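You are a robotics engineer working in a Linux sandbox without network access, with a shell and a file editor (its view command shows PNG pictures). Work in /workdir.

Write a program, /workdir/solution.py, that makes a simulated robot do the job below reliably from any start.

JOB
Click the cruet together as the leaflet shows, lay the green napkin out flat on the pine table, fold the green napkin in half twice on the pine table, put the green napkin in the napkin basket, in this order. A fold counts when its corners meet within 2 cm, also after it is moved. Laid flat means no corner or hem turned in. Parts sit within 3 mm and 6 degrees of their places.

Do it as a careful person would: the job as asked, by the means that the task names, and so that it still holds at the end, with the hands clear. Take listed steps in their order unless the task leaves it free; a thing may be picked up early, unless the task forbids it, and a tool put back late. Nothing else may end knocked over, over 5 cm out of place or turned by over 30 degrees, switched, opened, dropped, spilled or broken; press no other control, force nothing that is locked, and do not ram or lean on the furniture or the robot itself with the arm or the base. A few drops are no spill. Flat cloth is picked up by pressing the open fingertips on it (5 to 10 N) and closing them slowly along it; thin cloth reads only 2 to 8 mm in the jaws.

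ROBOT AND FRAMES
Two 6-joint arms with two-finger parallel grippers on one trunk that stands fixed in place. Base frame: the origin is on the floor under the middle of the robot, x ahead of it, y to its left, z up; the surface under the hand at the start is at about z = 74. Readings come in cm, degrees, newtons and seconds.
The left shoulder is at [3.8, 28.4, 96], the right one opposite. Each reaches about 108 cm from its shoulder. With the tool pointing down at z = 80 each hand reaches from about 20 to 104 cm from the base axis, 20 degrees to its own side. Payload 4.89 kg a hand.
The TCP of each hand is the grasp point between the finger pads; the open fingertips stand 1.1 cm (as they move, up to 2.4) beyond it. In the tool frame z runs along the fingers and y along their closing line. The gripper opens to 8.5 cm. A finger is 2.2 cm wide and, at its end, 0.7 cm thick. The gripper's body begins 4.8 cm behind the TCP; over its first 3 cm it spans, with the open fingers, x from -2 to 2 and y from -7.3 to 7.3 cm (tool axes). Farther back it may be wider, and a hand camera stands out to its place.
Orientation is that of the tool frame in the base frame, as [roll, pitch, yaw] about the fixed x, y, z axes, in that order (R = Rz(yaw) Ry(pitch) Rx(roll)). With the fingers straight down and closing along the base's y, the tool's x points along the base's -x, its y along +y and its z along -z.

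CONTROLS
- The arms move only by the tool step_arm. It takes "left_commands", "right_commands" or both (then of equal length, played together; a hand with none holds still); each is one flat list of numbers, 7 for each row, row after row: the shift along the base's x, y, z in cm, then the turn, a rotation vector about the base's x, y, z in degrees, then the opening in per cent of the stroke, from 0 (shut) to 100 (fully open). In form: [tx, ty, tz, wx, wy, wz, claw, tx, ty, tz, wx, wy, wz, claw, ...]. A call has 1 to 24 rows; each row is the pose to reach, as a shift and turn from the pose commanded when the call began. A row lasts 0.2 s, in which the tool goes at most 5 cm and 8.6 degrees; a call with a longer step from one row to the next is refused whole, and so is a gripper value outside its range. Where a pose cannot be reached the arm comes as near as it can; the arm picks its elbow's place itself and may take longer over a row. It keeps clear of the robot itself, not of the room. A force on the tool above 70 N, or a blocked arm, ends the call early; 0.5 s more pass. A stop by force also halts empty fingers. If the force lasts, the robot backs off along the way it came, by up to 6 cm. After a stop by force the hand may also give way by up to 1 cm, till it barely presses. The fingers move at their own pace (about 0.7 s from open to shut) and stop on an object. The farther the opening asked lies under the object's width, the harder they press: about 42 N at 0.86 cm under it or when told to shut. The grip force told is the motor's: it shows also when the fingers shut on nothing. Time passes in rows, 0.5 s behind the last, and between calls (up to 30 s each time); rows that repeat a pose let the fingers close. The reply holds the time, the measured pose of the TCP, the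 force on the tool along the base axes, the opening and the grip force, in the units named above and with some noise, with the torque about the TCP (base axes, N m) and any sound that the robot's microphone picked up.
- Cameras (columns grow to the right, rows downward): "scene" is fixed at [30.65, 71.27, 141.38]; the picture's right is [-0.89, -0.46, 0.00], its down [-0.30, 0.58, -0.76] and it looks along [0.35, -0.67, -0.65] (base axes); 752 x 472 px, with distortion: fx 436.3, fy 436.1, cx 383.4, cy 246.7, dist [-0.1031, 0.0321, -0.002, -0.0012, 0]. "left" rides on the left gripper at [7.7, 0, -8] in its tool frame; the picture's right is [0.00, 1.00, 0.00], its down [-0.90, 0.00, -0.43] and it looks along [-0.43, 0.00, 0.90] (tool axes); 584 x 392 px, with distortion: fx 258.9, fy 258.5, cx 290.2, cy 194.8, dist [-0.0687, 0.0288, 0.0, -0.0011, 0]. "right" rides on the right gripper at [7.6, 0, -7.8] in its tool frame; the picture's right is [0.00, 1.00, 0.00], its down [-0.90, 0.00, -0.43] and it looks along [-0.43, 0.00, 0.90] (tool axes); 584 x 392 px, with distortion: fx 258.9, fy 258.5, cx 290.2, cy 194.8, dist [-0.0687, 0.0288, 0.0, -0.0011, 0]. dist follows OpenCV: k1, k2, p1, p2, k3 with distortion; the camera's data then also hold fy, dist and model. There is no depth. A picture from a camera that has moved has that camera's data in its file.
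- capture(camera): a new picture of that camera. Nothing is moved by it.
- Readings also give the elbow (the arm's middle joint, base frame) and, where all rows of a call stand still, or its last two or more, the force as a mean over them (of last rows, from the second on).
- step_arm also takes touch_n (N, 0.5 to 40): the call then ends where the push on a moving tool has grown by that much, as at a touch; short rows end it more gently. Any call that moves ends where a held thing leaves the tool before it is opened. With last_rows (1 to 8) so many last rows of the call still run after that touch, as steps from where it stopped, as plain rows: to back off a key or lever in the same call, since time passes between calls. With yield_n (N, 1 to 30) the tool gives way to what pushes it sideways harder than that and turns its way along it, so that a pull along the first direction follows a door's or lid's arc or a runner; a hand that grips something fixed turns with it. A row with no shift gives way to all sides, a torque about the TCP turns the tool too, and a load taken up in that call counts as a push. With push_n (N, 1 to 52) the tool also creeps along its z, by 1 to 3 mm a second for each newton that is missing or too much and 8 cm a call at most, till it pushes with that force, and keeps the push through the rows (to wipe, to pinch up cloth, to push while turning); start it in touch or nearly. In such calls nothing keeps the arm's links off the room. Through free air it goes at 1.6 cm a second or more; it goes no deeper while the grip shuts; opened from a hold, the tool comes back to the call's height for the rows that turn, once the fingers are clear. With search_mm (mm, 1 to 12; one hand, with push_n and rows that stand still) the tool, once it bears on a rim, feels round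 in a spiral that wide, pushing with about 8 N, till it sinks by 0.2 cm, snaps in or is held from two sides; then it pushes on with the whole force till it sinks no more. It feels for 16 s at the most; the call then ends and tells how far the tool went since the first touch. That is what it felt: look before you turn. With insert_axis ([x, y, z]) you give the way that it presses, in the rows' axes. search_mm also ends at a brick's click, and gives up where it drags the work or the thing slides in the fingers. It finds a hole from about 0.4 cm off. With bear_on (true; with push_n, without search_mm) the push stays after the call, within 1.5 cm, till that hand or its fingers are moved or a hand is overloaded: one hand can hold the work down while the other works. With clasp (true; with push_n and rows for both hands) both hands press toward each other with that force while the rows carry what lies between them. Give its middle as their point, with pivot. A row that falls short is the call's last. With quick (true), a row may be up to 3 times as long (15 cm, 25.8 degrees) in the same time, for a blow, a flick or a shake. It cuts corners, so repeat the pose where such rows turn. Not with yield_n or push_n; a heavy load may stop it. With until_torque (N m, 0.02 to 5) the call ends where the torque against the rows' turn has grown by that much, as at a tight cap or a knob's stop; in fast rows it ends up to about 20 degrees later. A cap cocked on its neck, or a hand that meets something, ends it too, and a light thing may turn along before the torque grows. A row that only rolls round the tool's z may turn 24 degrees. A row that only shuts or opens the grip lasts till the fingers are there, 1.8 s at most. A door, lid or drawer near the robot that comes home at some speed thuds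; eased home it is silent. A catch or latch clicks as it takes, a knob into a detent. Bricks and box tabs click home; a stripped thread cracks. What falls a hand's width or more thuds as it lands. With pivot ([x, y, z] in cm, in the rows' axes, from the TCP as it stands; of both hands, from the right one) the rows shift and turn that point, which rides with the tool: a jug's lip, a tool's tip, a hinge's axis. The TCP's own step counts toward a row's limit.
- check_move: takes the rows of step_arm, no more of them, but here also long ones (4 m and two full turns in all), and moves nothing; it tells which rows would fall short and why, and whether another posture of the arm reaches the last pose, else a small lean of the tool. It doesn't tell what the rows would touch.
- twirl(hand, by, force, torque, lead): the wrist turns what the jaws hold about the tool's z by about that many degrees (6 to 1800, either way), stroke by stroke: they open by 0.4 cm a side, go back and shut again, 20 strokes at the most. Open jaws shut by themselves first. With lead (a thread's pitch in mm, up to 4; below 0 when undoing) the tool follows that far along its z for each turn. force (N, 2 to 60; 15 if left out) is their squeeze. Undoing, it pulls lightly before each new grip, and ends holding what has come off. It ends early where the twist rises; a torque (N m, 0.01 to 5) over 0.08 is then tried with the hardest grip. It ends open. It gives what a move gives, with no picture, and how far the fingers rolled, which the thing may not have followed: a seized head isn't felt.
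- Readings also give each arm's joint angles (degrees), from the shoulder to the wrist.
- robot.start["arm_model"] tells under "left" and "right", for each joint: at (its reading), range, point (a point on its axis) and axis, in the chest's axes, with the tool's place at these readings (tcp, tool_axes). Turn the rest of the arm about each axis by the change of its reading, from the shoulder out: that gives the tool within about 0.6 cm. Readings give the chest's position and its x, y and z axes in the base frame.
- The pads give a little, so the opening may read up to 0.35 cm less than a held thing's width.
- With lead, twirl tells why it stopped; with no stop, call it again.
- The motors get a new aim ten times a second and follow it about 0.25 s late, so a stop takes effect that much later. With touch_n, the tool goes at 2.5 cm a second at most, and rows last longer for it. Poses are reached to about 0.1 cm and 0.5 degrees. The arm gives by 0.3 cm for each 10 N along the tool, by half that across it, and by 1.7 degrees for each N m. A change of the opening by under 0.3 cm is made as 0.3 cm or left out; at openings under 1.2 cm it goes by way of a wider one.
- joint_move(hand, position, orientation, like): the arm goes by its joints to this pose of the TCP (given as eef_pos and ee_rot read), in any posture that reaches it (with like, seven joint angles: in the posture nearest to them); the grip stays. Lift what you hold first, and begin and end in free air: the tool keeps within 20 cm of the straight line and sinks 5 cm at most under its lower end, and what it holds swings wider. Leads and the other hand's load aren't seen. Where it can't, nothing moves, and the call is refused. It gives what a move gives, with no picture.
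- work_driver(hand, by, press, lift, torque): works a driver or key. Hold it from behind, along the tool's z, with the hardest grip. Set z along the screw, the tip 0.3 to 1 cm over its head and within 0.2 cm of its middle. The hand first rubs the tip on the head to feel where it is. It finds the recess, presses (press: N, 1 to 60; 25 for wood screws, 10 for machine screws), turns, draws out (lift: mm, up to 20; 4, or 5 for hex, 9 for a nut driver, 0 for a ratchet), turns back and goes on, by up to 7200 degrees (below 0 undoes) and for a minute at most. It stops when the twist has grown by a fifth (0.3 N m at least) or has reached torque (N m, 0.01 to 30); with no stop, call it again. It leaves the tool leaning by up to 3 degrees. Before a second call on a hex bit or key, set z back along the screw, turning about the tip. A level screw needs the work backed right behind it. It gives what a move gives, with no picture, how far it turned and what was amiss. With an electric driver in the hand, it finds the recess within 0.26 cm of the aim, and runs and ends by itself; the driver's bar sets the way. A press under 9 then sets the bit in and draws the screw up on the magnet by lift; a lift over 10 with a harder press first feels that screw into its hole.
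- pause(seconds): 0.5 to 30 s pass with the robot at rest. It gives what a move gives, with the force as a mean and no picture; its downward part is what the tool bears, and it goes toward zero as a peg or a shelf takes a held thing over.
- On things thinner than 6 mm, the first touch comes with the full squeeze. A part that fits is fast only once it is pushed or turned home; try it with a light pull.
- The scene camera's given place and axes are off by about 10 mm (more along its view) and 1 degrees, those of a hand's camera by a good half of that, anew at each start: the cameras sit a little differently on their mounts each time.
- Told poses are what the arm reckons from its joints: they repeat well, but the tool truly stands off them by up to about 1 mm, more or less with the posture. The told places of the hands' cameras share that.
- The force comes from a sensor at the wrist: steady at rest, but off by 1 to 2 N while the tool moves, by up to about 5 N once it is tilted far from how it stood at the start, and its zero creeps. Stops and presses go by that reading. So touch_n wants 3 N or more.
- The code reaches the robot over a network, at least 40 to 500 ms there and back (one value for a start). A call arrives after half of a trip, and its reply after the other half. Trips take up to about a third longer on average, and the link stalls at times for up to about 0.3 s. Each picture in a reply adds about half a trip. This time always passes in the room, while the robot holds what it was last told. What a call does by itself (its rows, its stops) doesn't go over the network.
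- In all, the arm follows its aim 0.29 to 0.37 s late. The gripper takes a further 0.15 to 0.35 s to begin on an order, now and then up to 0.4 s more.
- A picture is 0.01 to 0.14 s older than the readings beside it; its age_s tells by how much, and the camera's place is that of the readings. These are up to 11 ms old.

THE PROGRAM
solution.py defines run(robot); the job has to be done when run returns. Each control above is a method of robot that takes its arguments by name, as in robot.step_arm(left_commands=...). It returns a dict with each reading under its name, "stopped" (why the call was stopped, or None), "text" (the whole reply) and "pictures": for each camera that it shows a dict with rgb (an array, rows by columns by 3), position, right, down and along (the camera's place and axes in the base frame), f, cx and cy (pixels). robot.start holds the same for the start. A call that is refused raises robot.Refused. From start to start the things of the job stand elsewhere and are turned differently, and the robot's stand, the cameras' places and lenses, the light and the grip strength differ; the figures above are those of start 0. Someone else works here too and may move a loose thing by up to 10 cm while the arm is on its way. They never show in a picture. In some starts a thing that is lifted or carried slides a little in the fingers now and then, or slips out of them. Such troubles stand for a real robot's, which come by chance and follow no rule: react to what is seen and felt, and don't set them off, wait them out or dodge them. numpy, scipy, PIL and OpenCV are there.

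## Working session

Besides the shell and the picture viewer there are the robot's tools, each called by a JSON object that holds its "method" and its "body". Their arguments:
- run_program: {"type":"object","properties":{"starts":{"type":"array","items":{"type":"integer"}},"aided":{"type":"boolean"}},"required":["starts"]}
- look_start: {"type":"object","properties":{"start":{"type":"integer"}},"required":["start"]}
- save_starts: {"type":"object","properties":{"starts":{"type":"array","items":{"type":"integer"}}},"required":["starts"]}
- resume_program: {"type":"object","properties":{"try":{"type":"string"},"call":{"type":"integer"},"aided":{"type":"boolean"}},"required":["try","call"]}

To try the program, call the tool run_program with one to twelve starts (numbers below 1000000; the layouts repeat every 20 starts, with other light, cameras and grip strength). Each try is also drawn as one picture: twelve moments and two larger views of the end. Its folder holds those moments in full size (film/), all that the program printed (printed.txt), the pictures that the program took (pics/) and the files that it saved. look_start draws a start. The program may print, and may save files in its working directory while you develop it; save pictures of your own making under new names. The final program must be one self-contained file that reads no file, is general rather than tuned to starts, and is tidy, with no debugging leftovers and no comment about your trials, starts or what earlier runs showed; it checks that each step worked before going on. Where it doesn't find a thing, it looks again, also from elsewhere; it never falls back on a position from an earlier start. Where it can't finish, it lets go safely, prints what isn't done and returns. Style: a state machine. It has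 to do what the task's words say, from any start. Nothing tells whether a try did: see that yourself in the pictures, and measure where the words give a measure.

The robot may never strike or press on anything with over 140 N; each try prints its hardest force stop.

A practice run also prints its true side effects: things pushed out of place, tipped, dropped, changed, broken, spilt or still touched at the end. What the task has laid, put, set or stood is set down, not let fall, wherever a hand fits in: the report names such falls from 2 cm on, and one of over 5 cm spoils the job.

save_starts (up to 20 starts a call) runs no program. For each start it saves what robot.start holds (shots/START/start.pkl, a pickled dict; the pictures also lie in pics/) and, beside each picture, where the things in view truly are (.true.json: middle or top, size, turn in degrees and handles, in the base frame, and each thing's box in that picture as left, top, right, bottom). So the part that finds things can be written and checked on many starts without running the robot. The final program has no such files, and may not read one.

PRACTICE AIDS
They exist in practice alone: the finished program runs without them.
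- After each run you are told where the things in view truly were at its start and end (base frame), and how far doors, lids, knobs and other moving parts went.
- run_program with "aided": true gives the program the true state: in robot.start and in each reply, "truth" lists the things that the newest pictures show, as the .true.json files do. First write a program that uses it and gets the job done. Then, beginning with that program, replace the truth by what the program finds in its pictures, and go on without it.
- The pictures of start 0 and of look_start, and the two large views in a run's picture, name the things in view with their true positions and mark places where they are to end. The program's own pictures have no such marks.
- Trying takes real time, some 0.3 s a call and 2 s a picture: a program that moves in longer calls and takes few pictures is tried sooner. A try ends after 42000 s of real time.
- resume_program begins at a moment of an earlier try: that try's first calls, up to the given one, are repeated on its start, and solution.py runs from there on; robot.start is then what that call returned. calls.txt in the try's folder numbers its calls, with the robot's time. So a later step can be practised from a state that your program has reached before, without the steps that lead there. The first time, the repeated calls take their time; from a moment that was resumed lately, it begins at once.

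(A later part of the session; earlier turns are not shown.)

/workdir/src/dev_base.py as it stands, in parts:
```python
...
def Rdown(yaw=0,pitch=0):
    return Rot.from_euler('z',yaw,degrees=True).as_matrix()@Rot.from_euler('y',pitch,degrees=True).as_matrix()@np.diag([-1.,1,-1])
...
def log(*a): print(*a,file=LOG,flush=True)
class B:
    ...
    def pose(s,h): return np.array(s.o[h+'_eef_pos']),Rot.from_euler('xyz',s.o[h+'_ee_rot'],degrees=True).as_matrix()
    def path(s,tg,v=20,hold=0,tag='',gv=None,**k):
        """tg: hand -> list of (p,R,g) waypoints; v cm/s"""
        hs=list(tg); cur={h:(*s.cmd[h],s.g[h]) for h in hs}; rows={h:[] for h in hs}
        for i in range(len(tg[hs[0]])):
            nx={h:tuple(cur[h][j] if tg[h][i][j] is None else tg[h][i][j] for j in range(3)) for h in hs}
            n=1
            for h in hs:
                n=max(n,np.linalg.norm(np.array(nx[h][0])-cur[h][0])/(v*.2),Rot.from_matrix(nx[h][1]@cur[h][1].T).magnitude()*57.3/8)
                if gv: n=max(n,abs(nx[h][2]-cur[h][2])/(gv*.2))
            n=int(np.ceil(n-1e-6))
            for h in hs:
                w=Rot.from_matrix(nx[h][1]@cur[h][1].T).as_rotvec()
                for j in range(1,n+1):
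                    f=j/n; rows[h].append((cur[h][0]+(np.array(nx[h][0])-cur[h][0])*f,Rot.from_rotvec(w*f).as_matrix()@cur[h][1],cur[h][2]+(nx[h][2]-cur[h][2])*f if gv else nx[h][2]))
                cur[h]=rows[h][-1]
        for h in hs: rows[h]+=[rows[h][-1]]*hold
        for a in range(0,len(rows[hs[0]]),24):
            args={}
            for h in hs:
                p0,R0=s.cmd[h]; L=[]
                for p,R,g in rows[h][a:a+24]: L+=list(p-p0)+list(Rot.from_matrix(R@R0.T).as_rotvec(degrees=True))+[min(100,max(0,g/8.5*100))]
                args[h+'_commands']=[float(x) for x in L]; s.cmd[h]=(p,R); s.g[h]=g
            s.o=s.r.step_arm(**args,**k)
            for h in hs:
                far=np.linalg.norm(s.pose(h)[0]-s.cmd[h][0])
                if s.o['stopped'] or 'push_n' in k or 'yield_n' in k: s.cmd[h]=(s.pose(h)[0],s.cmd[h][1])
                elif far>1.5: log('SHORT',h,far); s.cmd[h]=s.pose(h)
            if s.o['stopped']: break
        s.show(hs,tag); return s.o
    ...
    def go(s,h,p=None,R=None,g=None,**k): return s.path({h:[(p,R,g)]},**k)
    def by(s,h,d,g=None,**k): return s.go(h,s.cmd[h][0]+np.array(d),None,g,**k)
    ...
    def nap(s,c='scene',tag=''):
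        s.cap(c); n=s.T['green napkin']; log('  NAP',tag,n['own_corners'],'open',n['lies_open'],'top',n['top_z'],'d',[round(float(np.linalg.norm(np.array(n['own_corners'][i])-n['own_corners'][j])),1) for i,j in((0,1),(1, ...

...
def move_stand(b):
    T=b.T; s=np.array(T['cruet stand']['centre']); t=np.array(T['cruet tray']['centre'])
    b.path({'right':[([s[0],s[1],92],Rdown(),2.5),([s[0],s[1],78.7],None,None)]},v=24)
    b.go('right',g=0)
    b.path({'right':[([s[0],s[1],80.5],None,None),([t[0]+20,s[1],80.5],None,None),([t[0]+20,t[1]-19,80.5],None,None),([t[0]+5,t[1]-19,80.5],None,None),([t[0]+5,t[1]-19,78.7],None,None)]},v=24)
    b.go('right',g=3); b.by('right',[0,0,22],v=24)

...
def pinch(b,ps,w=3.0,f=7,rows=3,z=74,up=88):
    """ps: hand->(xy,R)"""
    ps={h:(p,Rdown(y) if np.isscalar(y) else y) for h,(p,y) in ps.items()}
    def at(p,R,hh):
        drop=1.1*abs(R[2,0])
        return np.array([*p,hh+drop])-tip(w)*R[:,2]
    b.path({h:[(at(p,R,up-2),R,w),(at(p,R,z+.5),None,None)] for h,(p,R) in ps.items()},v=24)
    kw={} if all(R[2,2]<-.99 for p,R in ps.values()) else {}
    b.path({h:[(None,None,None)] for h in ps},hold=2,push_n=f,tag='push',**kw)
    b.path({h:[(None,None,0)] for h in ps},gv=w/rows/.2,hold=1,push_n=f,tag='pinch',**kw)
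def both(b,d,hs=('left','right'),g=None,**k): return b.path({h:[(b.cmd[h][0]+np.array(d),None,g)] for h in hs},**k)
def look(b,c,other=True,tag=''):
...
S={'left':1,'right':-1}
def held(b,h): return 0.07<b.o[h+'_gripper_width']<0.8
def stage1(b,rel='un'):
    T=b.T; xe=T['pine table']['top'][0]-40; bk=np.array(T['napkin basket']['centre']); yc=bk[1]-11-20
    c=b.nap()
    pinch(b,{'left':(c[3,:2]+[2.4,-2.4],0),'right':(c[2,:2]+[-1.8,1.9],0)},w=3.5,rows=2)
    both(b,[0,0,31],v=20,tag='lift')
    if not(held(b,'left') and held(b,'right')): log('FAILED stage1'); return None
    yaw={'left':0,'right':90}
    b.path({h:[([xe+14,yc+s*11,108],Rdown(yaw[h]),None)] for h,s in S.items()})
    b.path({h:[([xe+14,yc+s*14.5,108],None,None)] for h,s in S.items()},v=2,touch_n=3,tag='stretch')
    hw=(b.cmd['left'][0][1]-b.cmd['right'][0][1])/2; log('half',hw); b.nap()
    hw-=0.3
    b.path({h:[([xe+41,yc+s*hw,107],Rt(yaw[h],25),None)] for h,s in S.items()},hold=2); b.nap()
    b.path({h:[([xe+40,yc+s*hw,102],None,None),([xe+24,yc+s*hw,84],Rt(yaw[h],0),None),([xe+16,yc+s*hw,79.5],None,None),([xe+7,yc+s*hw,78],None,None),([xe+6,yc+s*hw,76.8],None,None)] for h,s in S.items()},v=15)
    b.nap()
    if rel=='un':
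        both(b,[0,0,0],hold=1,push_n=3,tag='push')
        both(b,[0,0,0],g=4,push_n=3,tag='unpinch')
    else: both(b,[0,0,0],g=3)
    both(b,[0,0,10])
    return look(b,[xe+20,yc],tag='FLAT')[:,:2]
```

{"method": "run_program", "body": {"starts": [0,3,14,5,6,12,15,13], "aided": true}}

```text
start 0: the program ran to its end; ended at 27 s after 10 calls; force stops 0; side effects: check napkin is still touched; picture: runs/006_start0/film.png
truly, at the start (base frame, cm): cruet stand middle [55.7, -12.3, 75.5], turned -4.0 degrees; cruet salt pot middle [63.7, -38.4, 76.9], turned -92.0 degrees; cruet pepper pot middle [63.9, -31.6, 76.9], turned -92.0 degrees; pick holder middle [71.2, -38.7, 77.1], turned -92.0 degrees; cruet handle middle [71.4, -31.9, 80.4], turned -92.0 degrees; white cruet top middle [56.4, -31.3, 75.1], turned -92.0 degrees; black cruet top middle [56.2, -38.1, 75.1], turned -92.0 degrees; green napkin middle [62.0, 8.2, 75.6], its own corners [[72.2, 11.2, 75.0], [68.3, 0.2, 74.1], [66.8, 0.4, 77.2], [47.0, 13.9, 74.1]], 38% lying open; pine table top [87.5, -20.5, 74.0], turned -90.0 degrees; linen basket top [59.5, 32.0, 74.5], turned -92.0 degrees; cruet tray middle [63.8, -35.0, 75.7], turned -92.0 degrees; napkin basket middle [59.5, 32.0, 76.0], turned -92.0 degrees
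truly, at the end (base frame, cm): cruet stand middle [68.9, -54.0, 75.5], turned -4.0 degrees; cruet salt pot middle [63.7, -38.4, 76.9], turned -92.0 degrees; cruet pepper pot middle [63.9, -31.6, 76.9], turned -92.0 degrees; pick holder middle [71.2, -38.7, 77.1], turned -92.0 degrees; cruet handle middle [71.4, -31.9, 80.4], turned -92.0 degrees; white cruet top middle [56.4, -31.3, 75.1], turned -92.0 degrees; black cruet top middle [56.2, -38.1, 75.1], turned -92.0 degrees; green napkin middle [59.0, 7.1, 95.8], its own corners [[54.1, 17.6, 82.7], [60.5, 1.5, 84.9], [67.9, 2.2, 104.6], [50.2, 12.3, 101.1]], 25% lying open; pine table top [87.5, -20.5, 74.0], turned -90.0 degrees; linen basket top [59.5, 32.0, 74.5], turned -92.0 degrees; napkin basket middle [59.5, 32.0, 76.0], turned -92.0 degrees

start 3: the program ran to its end; ended at 51 s after 22 calls; force stops 0; side effects: none; picture: runs/006_start3/film.png
truly, at the start (base frame, cm): cruet stand middle [53.6, -14.8, 75.5], turned 118.0 degrees; cruet salt pot middle [53.5, -38.4, 76.9], turned -83.0 degrees; cruet pepper pot middle [52.7, -31.6, 76.9], turned -83.0 degrees; pick holder middle [60.9, -37.4, 77.1], turned -83.0 degrees; cruet handle middle [60.1, -30.7, 80.4], turned -83.0 degrees; white cruet top middle [45.2, -32.5, 75.1], turned -83.0 degrees; black cruet top middle [46.0, -39.3, 75.1], turned -83.0 degrees; green napkin middle [52.0, 8.2, 75.6], its own corners [[62.2, 11.2, 75.0], [58.3, 0.2, 74.1], [56.8, 0.4, 77.2], [37.0, 13.9, 74.1]], 38% lying open; pine table top [77.5, -20.5, 74.0], turned -90.0 degrees; linen basket top [51.7, 32.5, 74.5], turned -90.0 degrees; cruet tray middle [53.1, -35.0, 75.7], turned -83.0 degrees; napkin basket middle [51.7,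 32.5, 76.0], turned -90.0 degrees
truly, at the end (base frame, cm): cruet stand middle [64.7, -54.2, 75.5], turned 112.0 degrees; cruet salt pot middle [53.5, -38.4, 76.9], turned -83.0 degrees; cruet pepper pot middle [52.7, -31.6, 76.9], turned -83.0 degrees; pick holder middle [60.9, -37.4, 77.1], turned -83.0 degrees; cruet handle middle [60.1, -30.7, 80.4], turned -83.0 degrees; white cruet top middle [45.2, -32.5, 75.1], turned -83.0 degrees; black cruet top middle [46.0, -39.3, 75.1], turned -83.0 degrees; green napkin middle [51.9, -13.2, 75.3], its own corners [[61.4, -9.4, 74.1], [58.6, -14.3, 74.9], [47.2, -12.3, 76.3], [54.5, -20.9, 74.1]], 27% lying open; pine table top [77.5, -20.5, 74.0], turned -90.0 degrees; linen basket top [51.7, 32.5, 74.5], turned -90.0 degrees; cruet tray middle [53.1, -35.0, 75.7], turned -83.0 degrees; napkin basket middle [51.7, 32.5, 76.0], turned -90.0 degrees

start 14: the program ran to its end; ended at 46 s after 22 calls; force stops 0; side effects: none; picture: runs/006_start14/film.png
truly, at the start (base frame, cm): cruet stand middle [53.1, -11.8, 75.5], turned -20.0 degrees; cruet salt pot middle [50.9, -38.3, 76.9], turned -93.0 degrees; cruet pepper pot middle [51.3, -31.5, 76.9], turned -93.0 degrees; pick holder middle [58.4, -38.7, 77.1], turned -93.0 degrees; cruet handle middle [58.8, -31.9, 80.4], turned -93.0 degrees; white cruet top middle [43.8, -31.1, 75.1], turned -93.0 degrees; black cruet top middle [43.5, -37.9, 75.1], turned -93.0 degrees; green napkin middle [52.0, 8.2, 75.6], its own corners [[62.2, 11.2, 75.0], [58.3, 0.2, 74.1], [56.8, 0.4, 77.2], [37.0, 13.9, 74.1]], 38% lying open; pine table top [77.5, -20.5, 74.0], turned -90.0 degrees; linen basket top [50.9, 30.5, 74.5], turned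 -90.0 degrees; napkin basket middle [50.9, 30.5, 76.0], turned -90.0 degrees; cruet tray middle [51.1, -34.9, 75.7], turned -93.0 degrees
truly, at the end (base frame, cm): cruet stand middle [56.0, -54.0, 75.5], turned -22.0 degrees; cruet salt pot middle [50.9, -38.3, 76.9], turned -93.0 degrees; cruet pepper pot middle [51.3, -31.5, 76.9], turned -93.0 degrees; pick holder middle [58.4, -38.7, 77.1], turned -93.0 degrees; cruet handle middle [58.8, -31.9, 80.4], turned -93.0 degrees; white cruet top middle [43.8, -31.1, 75.1], turned -93.0 degrees; black cruet top middle [43.5, -37.9, 75.1], turned -93.0 degrees; green napkin middle [51.7, -14.3, 74.6], its own corners [[64.1, -9.8, 74.1], [58.9, -20.6, 74.8], [47.0, -15.7, 74.6], [57.6, -26.9, 74.6]], 46% lying open; pine table top [77.5, -20.5, 74.0], turned -90.0 degrees; linen basket top [50.9, 30.5, 74.5], turned -90.0 degrees; cruet tray middle [51.1, -34.9, 75.7], turned -93.0 degrees; napkin basket middle [50.9, 30.5, 76.0], turned -90.0 degrees

start 5: the program ran to its end; ended at 24 s after 10 calls; force stops 0; side effects: check napkin is still touched; picture: runs/006_start5/film.png
truly, at the start (base frame, cm): cruet stand middle [51.5, -12.9, 75.5], turned 92.0 degrees; cruet salt pot middle [51.7, -37.5, 76.9], turned -83.0 degrees; cruet pepper pot middle [50.8, -30.8, 76.9], turned -83.0 degrees; pick holder middle [59.1, -36.5, 77.1], turned -83.0 degrees; cruet handle middle [58.3, -29.8, 80.4], turned -83.0 degrees; white cruet top middle [43.4, -31.7, 75.1], turned -83.0 degrees; black cruet top middle [44.3, -38.5, 75.1], turned -83.0 degrees; green napkin middle [52.0, 8.2, 75.6], its own corners [[62.2, 11.2, 75.0], [58.3, 0.2, 74.1], [56.8, 0.4, 77.2], [37.0, 13.9,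 74.1]], 38% lying open; pine table top [77.5, -20.5, 74.0], turned -90.0 degrees; linen basket top [51.0, 31.4, 74.5], turned -88.0 degrees; cruet tray middle [51.3, -34.1, 75.7], turned -83.0 degrees; napkin basket middle [51.0, 31.4, 76.0], turned -88.0 degrees
truly, at the end (base frame, cm): cruet stand middle [56.3, -53.1, 75.5], turned 92.0 degrees; cruet salt pot middle [51.7, -37.5, 76.9], turned -83.0 degrees; cruet pepper pot middle [50.8, -30.8, 76.9], turned -83.0 degrees; pick holder middle [59.1, -36.5, 77.1], turned -83.0 degrees; cruet handle middle [58.3, -29.8, 80.4], turned -83.0 degrees; white cruet top middle [43.4, -31.7, 75.1], turned -83.0 degrees; black cruet top middle [44.3, -38.5, 75.1], turned -83.0 degrees; green napkin middle [53.2, 4.0, 91.9], its own corners [[56.1, 6.3, 74.1], [50.8, 4.7, 84.6], [58.0, 2.3, 104.6], [50.0, -0.8, 84.0]], 16% lying open; pine table top [77.5, -20.5, 74.0], turned -90.0 degrees; linen basket top [51.0, 31.4, 74.5], turned -88.0 degrees; napkin basket middle [51.0, 31.4, 76.0], turned -88.0 degrees

start 6: the program ran to its end; ended at 51 s after 21 calls; force stops 0; side effects: none; picture: runs/006_start6/film.png
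truly, at the start (base frame, cm): cruet stand middle [62.5, -19.9, 75.5], turned -32.0 degrees; cruet salt pot middle [56.0, -42.8, 76.9], turned -94.0 degrees; cruet pepper pot middle [56.5, -36.0, 76.9], turned -94.0 degrees; pick holder middle [63.5, -43.3, 77.1], turned -94.0 degrees; cruet handle middle [64.0, -36.5, 80.4], turned -94.0 degrees; white cruet top middle [49.0, -35.5, 75.1], turned -94.0 degrees; black cruet top middle [48.6, -42.3, 75.1], turned -94.0 degrees; green napkin middle [57.0, 3.2, 75.6], its own corners [[67.2, 6.2, 75.0], [63.3, -4.8, 74.1], [61.8, -4.6, 77.2], [42.0, 8.9, 74.1]], 38% lying open; pine table top [82.5, -25.5, 74.0], turned -90.0 degrees; linen basket top [56.3, 27.3, 74.5], turned -90.0 degrees; cruet tray middle [56.3, -39.4, 75.7], turned -94.0 degrees; napkin basket middle [56.3, 27.3, 76.0], turned -90.0 degrees
truly, at the end (base frame, cm): cruet stand middle [61.3, -58.4, 75.5], turned -32.0 degrees; cruet salt pot middle [56.0, -42.8, 76.9], turned -94.0 degrees; cruet pepper pot middle [56.5, -36.0, 76.9], turned -94.0 degrees; pick holder middle [63.5, -43.3, 77.1], turned -94.0 degrees; cruet handle middle [64.0, -36.5, 80.4], turned -94.0 degrees; white cruet top middle [49.0, -35.5, 75.1], turned -94.0 degrees; black cruet top middle [48.6, -42.3, 75.1], turned -94.0 degrees; green napkin middle [57.4, -18.3, 75.0], its own corners [[68.2, -15.4, 74.1], [64.4, -14.0, 74.5], [51.5, -17.3, 74.8], [62.9, -30.4, 74.1]], 39% lying open; pine table top [82.5, -25.5, 74.0], turned -90.0 degrees; linen basket top [56.3, 27.3, 74.5], turned -90.0 degrees; cruet tray middle [56.3, -39.4, 75.7], turned -94.0 degrees; napkin basket middle [56.3, 27.3, 76.0], turned -90.0 degrees

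start 12: the program ran to its end; ended at 27 s after 10 calls; force stops 0; side effects: check napkin is still touched; picture: runs/006_start12/film.png
truly, at the start (base frame, cm): cruet stand middle [58.6, -21.5, 75.5], turned 72.0 degrees; cruet salt pot middle [57.4, -42.2, 76.9], turned -84.0 degrees; cruet pepper pot middle [56.6, -35.4, 76.9], turned -84.0 degrees; pick holder middle [64.8, -41.3, 77.1], turned -84.0 degrees; cruet handle middle [64.1, -34.6, 80.4], turned -84.0 degrees; white cruet top middle [49.2, -36.2, 75.1], turned -84.0 degrees; black cruet top middle [49.9, -43.0, 75.1], turned -84.0 degrees; green napkin middle [57.0, 3.2, 75.6], its own corners [[67.2, 6.2, 75.0], [63.3, -4.8, 74.1], [61.8, -4.6, 77.2], [42.0, 8.9, 74.1]], 38% lying open; pine table top [82.5, -25.5, 74.0], turned -90.0 degrees; linen basket top [54.7, 26.6, 74.5], turned -93.0 degrees; cruet tray middle [57.0, -38.8, 75.7], turned -84.0 degrees; napkin basket middle [54.7, 26.6, 76.0], turned -93.0 degrees
truly, at the end (base frame, cm): cruet stand middle [62.0, -57.9, 75.5], turned 72.0 degrees; cruet salt pot middle [57.4, -42.2, 76.9], turned -84.0 degrees; cruet pepper pot middle [56.6, -35.4, 76.9], turned -84.0 degrees; pick holder middle [64.8, -41.3, 77.1], turned -84.0 degrees; cruet handle middle [64.1, -34.6, 80.4], turned -84.0 degrees; white cruet top middle [49.2, -36.2, 75.1], turned -84.0 degrees; black cruet top middle [49.9, -43.0, 75.1], turned -84.0 degrees; green napkin middle [57.3, -0.8, 91.7], its own corners [[59.9, -1.7, 74.1], [55.4, 1.4, 84.8], [62.9, -2.7, 104.5], [51.6, -2.6, 84.0]], 16% lying open; pine table top [82.5, -25.5, 74.0], turned -90.0 degrees; linen basket top [54.7, 26.6, 74.5], turned -93.0 degrees; napkin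 basket middle [54.7, 26.6, 76.0], turned -93.0 degrees

start 15: the program ran to its end; ended at 44 s after 21 calls; force stops 0; side effects: none; picture: runs/006_start15/film.png
truly, at the start (base frame, cm): cruet stand middle [56.0, -17.4, 75.5], turned -65.0 degrees; cruet salt pot middle [54.5, -44.1, 76.9], turned -85.0 degrees; cruet pepper pot middle [54.0, -37.4, 76.9], turned -85.0 degrees; pick holder middle [62.0, -43.5, 77.1], turned -85.0 degrees; cruet handle middle [61.4, -36.8, 80.4], turned -85.0 degrees; white cruet top middle [46.5, -38.0, 75.1], turned -85.0 degrees; black cruet top middle [47.0, -44.7, 75.1], turned -85.0 degrees; green napkin middle [52.0, 3.2, 75.6], its own corners [[62.2, 6.2, 75.0], [58.3, -4.8, 74.1], [56.8, -4.6, 77.2], [37.0, 8.9, 74.1]], 38% lying open; pine table top [77.5, -25.5, 74.0], turned -90.0 degrees; linen basket top [50.2, 27.1, 74.5], turned -88.0 degrees; cruet tray middle [54.2, -40.8, 75.7], turned -85.0 degrees; napkin basket middle [50.2, 27.1, 76.0], turned -88.0 degrees; cruet leaflet middle [98.4, -6.0, 87.3], turned -105.0 degrees
truly, at the end (base frame, cm): cruet stand middle [73.8, -17.7, 75.5], turned -67.0 degrees; cruet salt pot middle [54.5, -44.1, 76.9], turned -85.0 degrees; cruet pepper pot middle [54.0, -37.4, 76.9], turned -85.0 degrees; pick holder middle [62.0, -43.5, 77.1], turned -85.0 degrees; cruet handle middle [61.4, -36.8, 80.4], turned -85.0 degrees; white cruet top middle [46.5, -38.0, 75.1], turned -85.0 degrees; black cruet top middle [47.0, -44.7, 75.1], turned -85.0 degrees; green napkin middle [53.9, -19.6, 75.4], its own corners [[54.0, -21.2, 74.1], [61.4, -16.3, 75.7], [46.1, -15.5, 75.2], [58.1, -27.3, 74.2]], 29% lying open; pine table top [77.5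, -25.5, 74.0], turned -90.0 degrees; linen basket top [50.2, 27.1, 74.5], turned -88.0 degrees; cruet tray middle [54.2, -40.8, 75.7], turned -85.0 degrees; cruet leaflet middle [98.4, -6.0, 87.3], turned -105.0 degrees; napkin basket middle [50.2, 27.1, 76.0], turned -88.0 degrees

start 13: the program ran to its end; ended at 28 s after 10 calls; force stops 0; side effects: check napkin is still touched; picture: runs/006_start13/film.png
truly, at the start (base frame, cm): cruet stand middle [60.8, -18.3, 75.5], turned 90.0 degrees; cruet salt pot middle [55.4, -42.0, 76.9], turned -94.0 degrees; cruet pepper pot middle [55.9, -35.2, 76.9], turned -94.0 degrees; pick holder middle [62.9, -42.6, 77.1], turned -94.0 degrees; cruet handle middle [63.4, -35.8, 80.4], turned -94.0 degrees; white cruet top middle [48.4, -34.7, 75.1], turned -94.0 degrees; black cruet top middle [47.9, -41.5, 75.1], turned -94.0 degrees; green napkin middle [57.0, 3.2, 75.6], its own corners [[67.2, 6.2, 75.0], [63.3, -4.8, 74.1], [61.8, -4.6, 77.2], [42.0, 8.9, 74.1]], 38% lying open; pine table top [82.5, -25.5, 74.0], turned -90.0 degrees; linen basket top [56.1, 23.9, 74.5], turned -90.0 degrees; napkin basket middle [56.1, 23.9, 76.0], turned -90.0 degrees; cruet tray middle [55.6, -38.6, 75.7], turned -94.0 degrees
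truly, at the end (base frame, cm): cruet stand middle [60.5, -57.6, 75.5], turned 90.0 degrees; pick holder middle [62.9, -42.6, 77.1], turned -94.0 degrees; cruet handle middle [63.4, -35.8, 80.4], turned -94.0 degrees; white cruet top middle [48.4, -34.7, 75.1], turned -94.0 degrees; black cruet top middle [47.9, -41.5, 75.1], turned -94.0 degrees; green napkin middle [57.8, 2.5, 77.4], its own corners [[67.3, 5.9, 75.0], [64.8, -5.5, 74.1], [62.9, -2.8, 83.4], [42.0, 4.7, 74.1]], 36% lying open; pine table top [82.5, -25.5, 74.0], turned -90.0 degrees; linen basket top [56.1, 23.9, 74.5], turned -90.0 degrees; napkin basket middle [56.1, 23.9, 76.0], turned -90.0 degrees; cruet tray middle [55.6, -38.6, 75.7], turned -94.0 degrees; cruet leaflet middle [105.2, -8.0, 87.3], turned -103.0 degrees
```

```bash
cd /workdir; for r in runs/006*; do grep -E "^[0-9]|FLAT|FAIL|AFTER|half|SHORT|TEST| lift " $r/log.txt | sed -E 's/ \[[0-9., -]*\] F\[[^]]*\]//g; s/\[\[.*\]\] open/open/' | cut -c1-150; done
```

```text
0 3 7 3 un
#11 lift t=27.1 real=181 l w0.07 g30.6 r w0.2 g41.4  
FAILED stage1
12 4 7 1 air
#11 lift t=26.6 real=209 l w0.0 g0.0 r w0.19 g28.6 stopped in row 8 (left hand): the held thing left the tool; the comman 
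FAILED stage1
13 6 7 1 un
#11 lift t=28.3 real=208 l w0.0 g9.6 r w0.21 g11.9 stopped in row 3 (left hand): the held thing left the tool; the comman 
FAILED stage1
14 5 7 3 un
#11 lift t=25.4 real=201 l w0.11 g4.7 r w0.2 g26.0  
half 14.5
  NAP FLAT open 0.46 top 77.1 d [12.0, 12.9, 15.4, 18.3, 18.1, 6.4] {}
15 2.5 7 1 air
#11 lift t=23.0 real=198 l w0.19 g5.0 r w0.19 g4.4  
half 14.5
  NAP FLAT open 0.29 top 78.3 d [9.0, 15.3, 16.9, 7.4, 9.8, 11.6] {}
3 4 7 3 un
#11 lift t=27.5 real=198 l w0.17 g4.2 r w0.2 g24.6  
half 14.5
  NAP FLAT open 0.27 top 77.6 d [5.7, 11.7, 11.5, 13.4, 14.7, 7.8] {}
5 4 4 3 un
#11 lift t=23.9 real=151 l w0.0 g22.0 r w0.19 g28.2  
FAILED stage1
6 4 10 3 air
#11 lift t=27.4 real=218 l w0.16 g11.0 r w0.2 g13.2  
half 14.5
  NAP FLAT open 0.39 top 77.6 d [4.1, 13.3, 17.4, 15.9, 16.8, 16.5] {}
```

```bash
cd /workdir; grep -E "^#[2-6] " runs/006_start15/log.txt runs/006_start3/log.txt | cut -c1-200; grep -E "^#(9|1[0-7]) " runs/006_start15/log.txt | cut -c1-220; cat > src/x5.py <<'EOF'
def run(robot):
    b=B(robot); T=b.T
    xe=T['pine table']['top'][0]-40; s=T['cruet stand']['centre']
    h='right'; P=[xe+35,s[1]]
    b.go(h,[*P,85],Rdown(),3)
    b.go(h,g=0,tag='air shut'); b.go(h,hold=2,tag='again')
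    b.go(h,g=3); b.go(h,g=0,gv=5,tag='air shut steps'); b.go(h,hold=2,tag='again')
    for k in range(2):
        b.go(h,[*P,76.8],None,3.5); b.go(h,hold=2,push_n=7,tag='push')
        b.go(h,g=0,gv=9,hold=1,push_n=7,tag='pinch2rows'); b.by(h,[0,0,1],tag='up'); b.go(h,hold=3,tag='again')
    for k in range(2):
        b.go(h,[*P,76.8],None,3.5); b.go(h,hold=2,push_n=7,tag='push')
        b.go(h,g=0,push_n=7,tag='pinch1row'); b.by(h,[0,0,1],tag='up')
    for k in range(2):
        b.go(h,[*P,76.8],None,3.5); b.go(h,hold=2,push_n=7,tag='push')
        b.go(h,g=0,gv=9,hold=12,push_n=7,tag='pinch long hold'); b.by(h,[0,0,1],tag='up')
    for k in range(2):
        b.go(h,[*P,76.8],None,3.5); b.go(h,[*P,76.15],hold=2,tag='pos')
        b.go(h,g=0,tag='plain shut'); b.by(h,[0,0,1],tag='up')
    for k in range(2):
        b.go(h,[*P,76.8],None,3.5); b.go(h,[*P,76.15],hold=2,tag='pos')
        b.go(h,[*P,76.2],g=0,gv=2.5,hold=2,tag='plain steps'); b.by(h,[0,0,1],tag='up')
    for k in range(2):
        b.go(h,[*P,76.8],None,3.5); b.go(h,hold=2,push_n=7,tag='push')
        b.go(h,g=1.3,gv=6,push_n=7,tag='part'); b.go(h,g=0,tag='plain shut'); b.by(h,[0,0,1],tag='up')
EOF
cat src/dev_base.py src/x5.py > solution.py
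```

```text
runs/006_start15/log.txt:#2  t=2.5 real=7 r [55.94, -17.4, 78.74] F[0.0, -0.4, -0.1] w2.51 g0.1  
runs/006_start15/log.txt:#3  t=3.9 real=11 r [55.95, -17.41, 78.73] F[0.2, 0.4, 0.1] w1.49 g38.0  
runs/006_start15/log.txt:#4  t=5.9 real=21 r [74.19, -25.6, 80.53] F[0.1, 0.2, 0.1] w0.0 g27.9 stopped in row 7 (right hand): the held thing left the tool; the comma 
runs/006_start15/log.txt:#5  t=7.3 real=26 r [74.2, -25.62, 80.52] F[0.2, 0.1, 0.1] w3.01 g0.0  
runs/006_start15/log.txt:#6  t=9.1 real=30 r [74.18, -25.6, 102.5] F[0.0, -0.2, -0.8] w3.01 g0.1  
runs/006_start3/log.txt:#2  t=2.6 real=8 r [53.58, -14.81, 78.75] F[-0.5, 0.4, 0.4] w2.49 g0.0  
runs/006_start3/log.txt:#3  t=4.3 real=14 r [53.59, -14.81, 78.76] F[-0.6, 1.5, 0.2] w1.51 g29.7  
runs/006_start3/log.txt:#4  t=8.9 real=33 r [58.14, -54.07, 80.06] F[-0.3, 0.6, 0.0] w0.0 g24.4 stopped in row 20 (right hand): the held thing left the tool; the comm 
runs/006_start3/log.txt:#5  t=10.3 real=37 r [58.17, -54.08, 80.07] F[-0.1, 0.4, 0.3] w2.99 g0.1  
runs/006_start3/log.txt:#6  t=12.2 real=41 r [58.08, -54.04, 102.08] F[-0.4, 0.4, 0.1] w2.99 g0.1  
#9 push t=13.5 real=60 l [39.34, 6.49, 76.45] F[-0.5, 0.4, 3.0] w3.56 g0.5 r [54.98, -2.69, 76.43] F[-0.7, 0.0, 3.9] w3.53 g0.7  
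#10 pinch t=20.6 real=167 l [39.38, 6.4, 76.55] F[-0.2, -0.3, 7.2] w0.31 g9.6 r [55.03, -2.72, 76.53] F[-1.0, -0.2, 7.0] w0.25 g5.6  
#11 lift t=23.0 real=198 l [39.37, 6.53, 107.31] F[0.3, -0.1, -0.3] w0.19 g5.0 r [54.98, -2.75, 107.21] F[0.5, 0.6, -0.1] w0.19 g4.4  
#12  t=25.9 real=229 l [50.54, 7.16, 107.69] F[-0.6, 0.8, 0.2] w0.09 g0.1 r [51.78, -13.95, 107.61] F[-0.1, 0.9, 0.6] w0.19 g4.9 stopped in row 12 (left hand): the held thing left the tool; the comma 
#13 stretch t=29.0 real=253 l [51.47, 10.58, 108.01] F[-0.1, -0.4, -0.1] w0.09 g0.0 r [51.5, -18.37, 107.99] F[-0.9, 0.9, -0.4] w0.19 g4.4  
#15  t=31.8 real=280 l [78.51, 10.32, 107.0] F[-0.5, 0.8, 0.0] w0.09 g0.0 r [78.5, -18.12, 106.98] F[0.3, 0.6, 1.1] w0.19 g4.4  
#17  t=36.9 real=341 l [43.47, 10.32, 76.77] F[0.0, 0.2, 0.1] w0.09 g0.0 r [43.51, -18.12, 76.89] F[1.0, 0.4, 2.3] w0.25 g5.2  
```

{"method": "run_program", "body": {"starts": [15], "aided": true}}

```text
start 15: the program ran to its end; ended at 99 s after 58 calls; force stops 0; side effects: none; picture: runs/007_start15/film.png
truly, at the start (base frame, cm): cruet stand middle [56.0, -17.4, 75.5], turned -65.0 degrees; cruet salt pot middle [54.5, -44.1, 76.9], turned -85.0 degrees; cruet pepper pot middle [54.0, -37.4, 76.9], turned -85.0 degrees; pick holder middle [62.0, -43.5, 77.1], turned -85.0 degrees; cruet handle middle [61.4, -36.8, 80.4], turned -85.0 degrees; white cruet top middle [46.5, -38.0, 75.1], turned -85.0 degrees; black cruet top middle [47.0, -44.7, 75.1], turned -85.0 degrees; green napkin middle [52.0, 3.2, 75.6], its own corners [[62.2, 6.2, 75.0], [58.3, -4.8, 74.1], [56.8, -4.6, 77.2], [37.0, 8.9, 74.1]], 38% lying open; pine table top [77.5, -25.5, 74.0], turned -90.0 degrees; linen basket top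 [50.2, 27.1, 74.5], turned -88.0 degrees; cruet tray middle [54.2, -40.8, 75.7], turned -85.0 degrees; napkin basket middle [50.2, 27.1, 76.0], turned -88.0 degrees; cruet leaflet middle [98.4, -6.0, 87.3], turned -105.0 degrees
truly, at the end (base frame, cm): cruet stand middle [56.0, -17.4, 75.5], turned -65.0 degrees; cruet salt pot middle [54.5, -44.1, 76.9], turned -85.0 degrees; cruet pepper pot middle [54.0, -37.4, 76.9], turned -85.0 degrees; pick holder middle [62.0, -43.5, 77.1], turned -85.0 degrees; cruet handle middle [61.4, -36.8, 80.4], turned -85.0 degrees; white cruet top middle [46.5, -38.0, 75.1], turned -85.0 degrees; black cruet top middle [47.0, -44.7, 75.1], turned -85.0 degrees; green napkin middle [52.0, 3.2, 75.6], its own corners [[62.2, 6.2, 75.0], [58.3, -4.8, 74.1], [56.8, -4.6, 77.2], [37.0, 8.9, 74.1]], 38% lying open; pine table top [77.5, -25.5, 74.0], turned -90.0 degrees; linen basket top [50.2, 27.1, 74.5], turned -88.0 degrees; cruet leaflet middle [98.4, -6.0, 87.3], turned -105.0 degrees; cruet tray middle [54.2, -40.8, 75.7], turned -85.0 degrees; napkin basket middle [50.2, 27.1, 76.0], turned -88.0 degrees
```

```bash
cd /workdir; sed -E 's/real=[0-9]* r \[[0-9.-]*, [0-9.-]*,//; s/F\[[0-9.-]*, [0-9.-]*,/Fz/' runs/007*/log.txt | cut -c1-150
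```

```text
#2  t=3.0  85.01] Fz 0.3] w3.04 g0.0  
#3 air shut t=5.4  85.01] Fz -0.5] w0.0 g27.7  
#4 again t=6.7  85.01] Fz -0.8] w0.0 g28.2  
#5  t=8.1  85.01] Fz -0.7] w3.01 g0.1  
#6 air shut steps t=10.2  85.01] Fz -0.4] w0.0 g30.6  
#7 again t=11.6  85.01] Fz -0.6] w0.0 g30.6  
#8  t=13.0  76.75] Fz 0.4] w3.47 g0.0  
#9 push t=14.3  76.3] Fz 6.6] w3.53 g0.3  
#10 pinch2rows t=16.5  76.39] Fz 7.2] w0.0 g30.0  
#11 up t=17.4  77.2] Fz -0.4] w0.0 g30.4  
#12 again t=19.0  77.2] Fz -0.4] w0.0 g30.6  
#13  t=20.6  76.61] Fz -0.3] w3.47 g0.0  
#14 push t=21.9  76.3] Fz 9.3] w3.53 g0.6  
#15 pinch2rows t=23.9  76.39] Fz 6.7] w0.0 g29.4  
#16 up t=24.9  77.09] Fz 0.0] w0.0 g28.7  
#17 again t=26.4  77.09] Fz -0.1] w0.0 g28.8  
#18  t=28.0  76.51] Fz -0.3] w3.47 g0.0  
#19 push t=29.3  76.29] Fz 9.2] w3.53 g0.5  
#20 pinch1row t=31.3  76.39] Fz 6.4] w0.0 g30.2  
#21 up t=32.3  77.13] Fz -0.1] w0.0 g29.6  
#22  t=33.8  76.54] Fz 0.3] w3.47 g0.0  
#23 push t=35.2  76.31] Fz 9.2] w3.53 g0.7  
#24 pinch1row t=37.4  76.38] Fz 6.3] w0.0 g28.6  
#25 up t=38.3  77.18] Fz -0.7] w0.0 g29.1  
#26  t=39.9  76.55] Fz 0.2] w3.47 g0.1  
#27 push t=41.2  76.31] Fz 9.3] w3.53 g0.3  
#28 pinch long hold t=46.4  76.4] Fz 7.9] w0.0 g27.0  
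#29 up t=47.4  77.07] Fz -0.2] w0.0 g26.6  
#30  t=48.9  76.55] Fz 0.3] w3.47 g0.1  
#31 push t=50.3  76.3] Fz 8.9] w3.53 g0.4  
#32 pinch long hold t=55.0  76.4] Fz 8.0] w0.0 g29.8  
#33 up t=55.9  77.14] Fz -0.2] w0.0 g29.5  
#34  t=57.5  76.51] Fz 0.9] w3.47 g0.0  
#35 pos t=58.9  76.31] Fz 8.7] w3.53 g0.2  
#36 plain shut t=60.8  76.38] Fz 12.1] w0.0 g30.8  
#37 up t=61.8  76.87] Fz 0.4] w0.0 g29.4  
#38  t=63.3  76.55] Fz 0.4] w3.47 g0.0  
#39 pos t=64.7  76.33] Fz 9.2] w3.53 g0.6  
#40 plain shut t=66.5  76.37] Fz 12.4] w0.0 g28.3  
#41 up t=67.4  76.87] Fz 0.1] w0.0 g28.2  
#42  t=69.0  76.56] Fz 0.0] w3.47 g0.1  
#43 pos t=70.3  76.3] Fz 9.8] w3.53 g0.5  
#44 plain steps t=74.5  76.38] Fz 11.3] w0.0 g30.1  
#45 up t=75.5  76.89] Fz -0.4] w0.0 g30.7  
#46  t=77.1  76.5] Fz 0.5] w3.47 g0.1  
#47 pos t=78.4  76.29] Fz 9.7] w3.53 g0.3  
#48 plain steps t=82.2  76.38] Fz 11.3] w0.0 g30.6  
#49 up t=83.2  76.9] Fz -0.3] w0.0 g30.8  
#50  t=84.7  76.52] Fz 0.0] w3.47 g0.1  
#51 push t=86.1  76.3] Fz 9.5] w3.53 g0.8  
#52 part t=88.7  76.42] Fz 7.8] w1.27 g0.1  
#53 plain shut t=90.4  76.39] Fz 8.1] w0.0 g30.4  
#54 up t=91.4  77.07] Fz -0.1] w0.0 g30.7  
#55  t=93.0  76.45] Fz 0.8] w3.47 g0.0  
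#56 push t=94.3  76.29] Fz 7.1] w3.47 g0.0  
#57 part t=96.3  76.43] Fz 5.8] w1.05 g1.3  
#58 plain shut t=97.6  76.4] Fz 5.4] w0.0 g27.9  
#59 up t=98.6  77.19] Fz 0.1] w0.0 g28.4  
```

```bash
cd /workdir
python3 - <<'EOF'
s=open('src/dev_base.py').read()
s=s.replace("""                if s.o['stopped'] or 'push_n' in k or 'yield_n' in k: s.cmd[h]=(s.pose(h)[0],s.cmd[h][1])
""","""                if s.o['stopped'] or 'push_n' in k or 'yield_n' in k: s.cmd[h]=(s.pose(h)[0]-[0,0,max(0,s.o[h+'_ft_force'][2])*0.022],s.cmd[h][1])
""")
s=s.replace("""b.path({'right':[([s[0],s[1],80.5],None,None),([t[0]+20,s[1],80.5],None,None),([t[0]+20,t[1]-19,80.5],None,None),([t[0]+5,t[1]-19,80.5],None,None),([t[0]+5,t[1]-19,78.7],None,None)]},v=24)""",
"""b.path({'right':[([t[0]+20,s[1],78.7],None,None),([t[0]+20,t[1]-19,78.7],None,None),([t[0]+12,t[1]-19,78.7],None,None)]},v=20,tag='slide')""")
s=s.replace("""    b.path({h:[(None,None,0)] for h in ps},gv=w/rows/.2,hold=1,push_n=f,tag='pinch',**kw)
""","""    b.path({h:[(None,None,0.55)] for h in ps},gv=(w-.55)/rows/.2,push_n=f,tag='gather',**kw)
    b.path({h:[(None,None,0)] for h in ps},tag='pinch')
""")
s=s.replace("def held(b,h): return 0.07<b.o[h+'_gripper_width']<0.8","def held(b,h): return 0.04<b.o[h+'_gripper_width']<0.8 and b.o[h+'_grasp_force']>10")
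a=s.index("    pinch(b,{'left':(c[3,:2]+[2.4,-2.4],0)"); e=s.index("    yaw={'left':0,'right':90}")
s=s[:a]+"""    todo=['left','right']
    for k in range(3):
        ps={'left':(c[3,:2]+[2.4,-2.4],0),'right':(c[2,:2]+[-1.8,1.9],0)}
        pinch(b,{h:ps[h] for h in todo},w=3.5+k*.5,rows=2)
        both(b,[0,0,1],hs=todo,tag='TRY')
        todo=[h for h in todo if not held(b,h)]
        if not todo: break
        both(b,[0,0,6],hs=todo,g=3); c=b.nap()
    else: log('FAILED stage1'); return None
    both(b,[0,0,30],v=20,tag='lift')
    if not(held(b,'left') and held(b,'right')): log('FAILED stage1'); return None
"""+s[e:]
open('src/dev_base.py','w').write(s)
EOF
cat src/dev_base.py src/x4.py > solution.py
```

```text
(no output)
```

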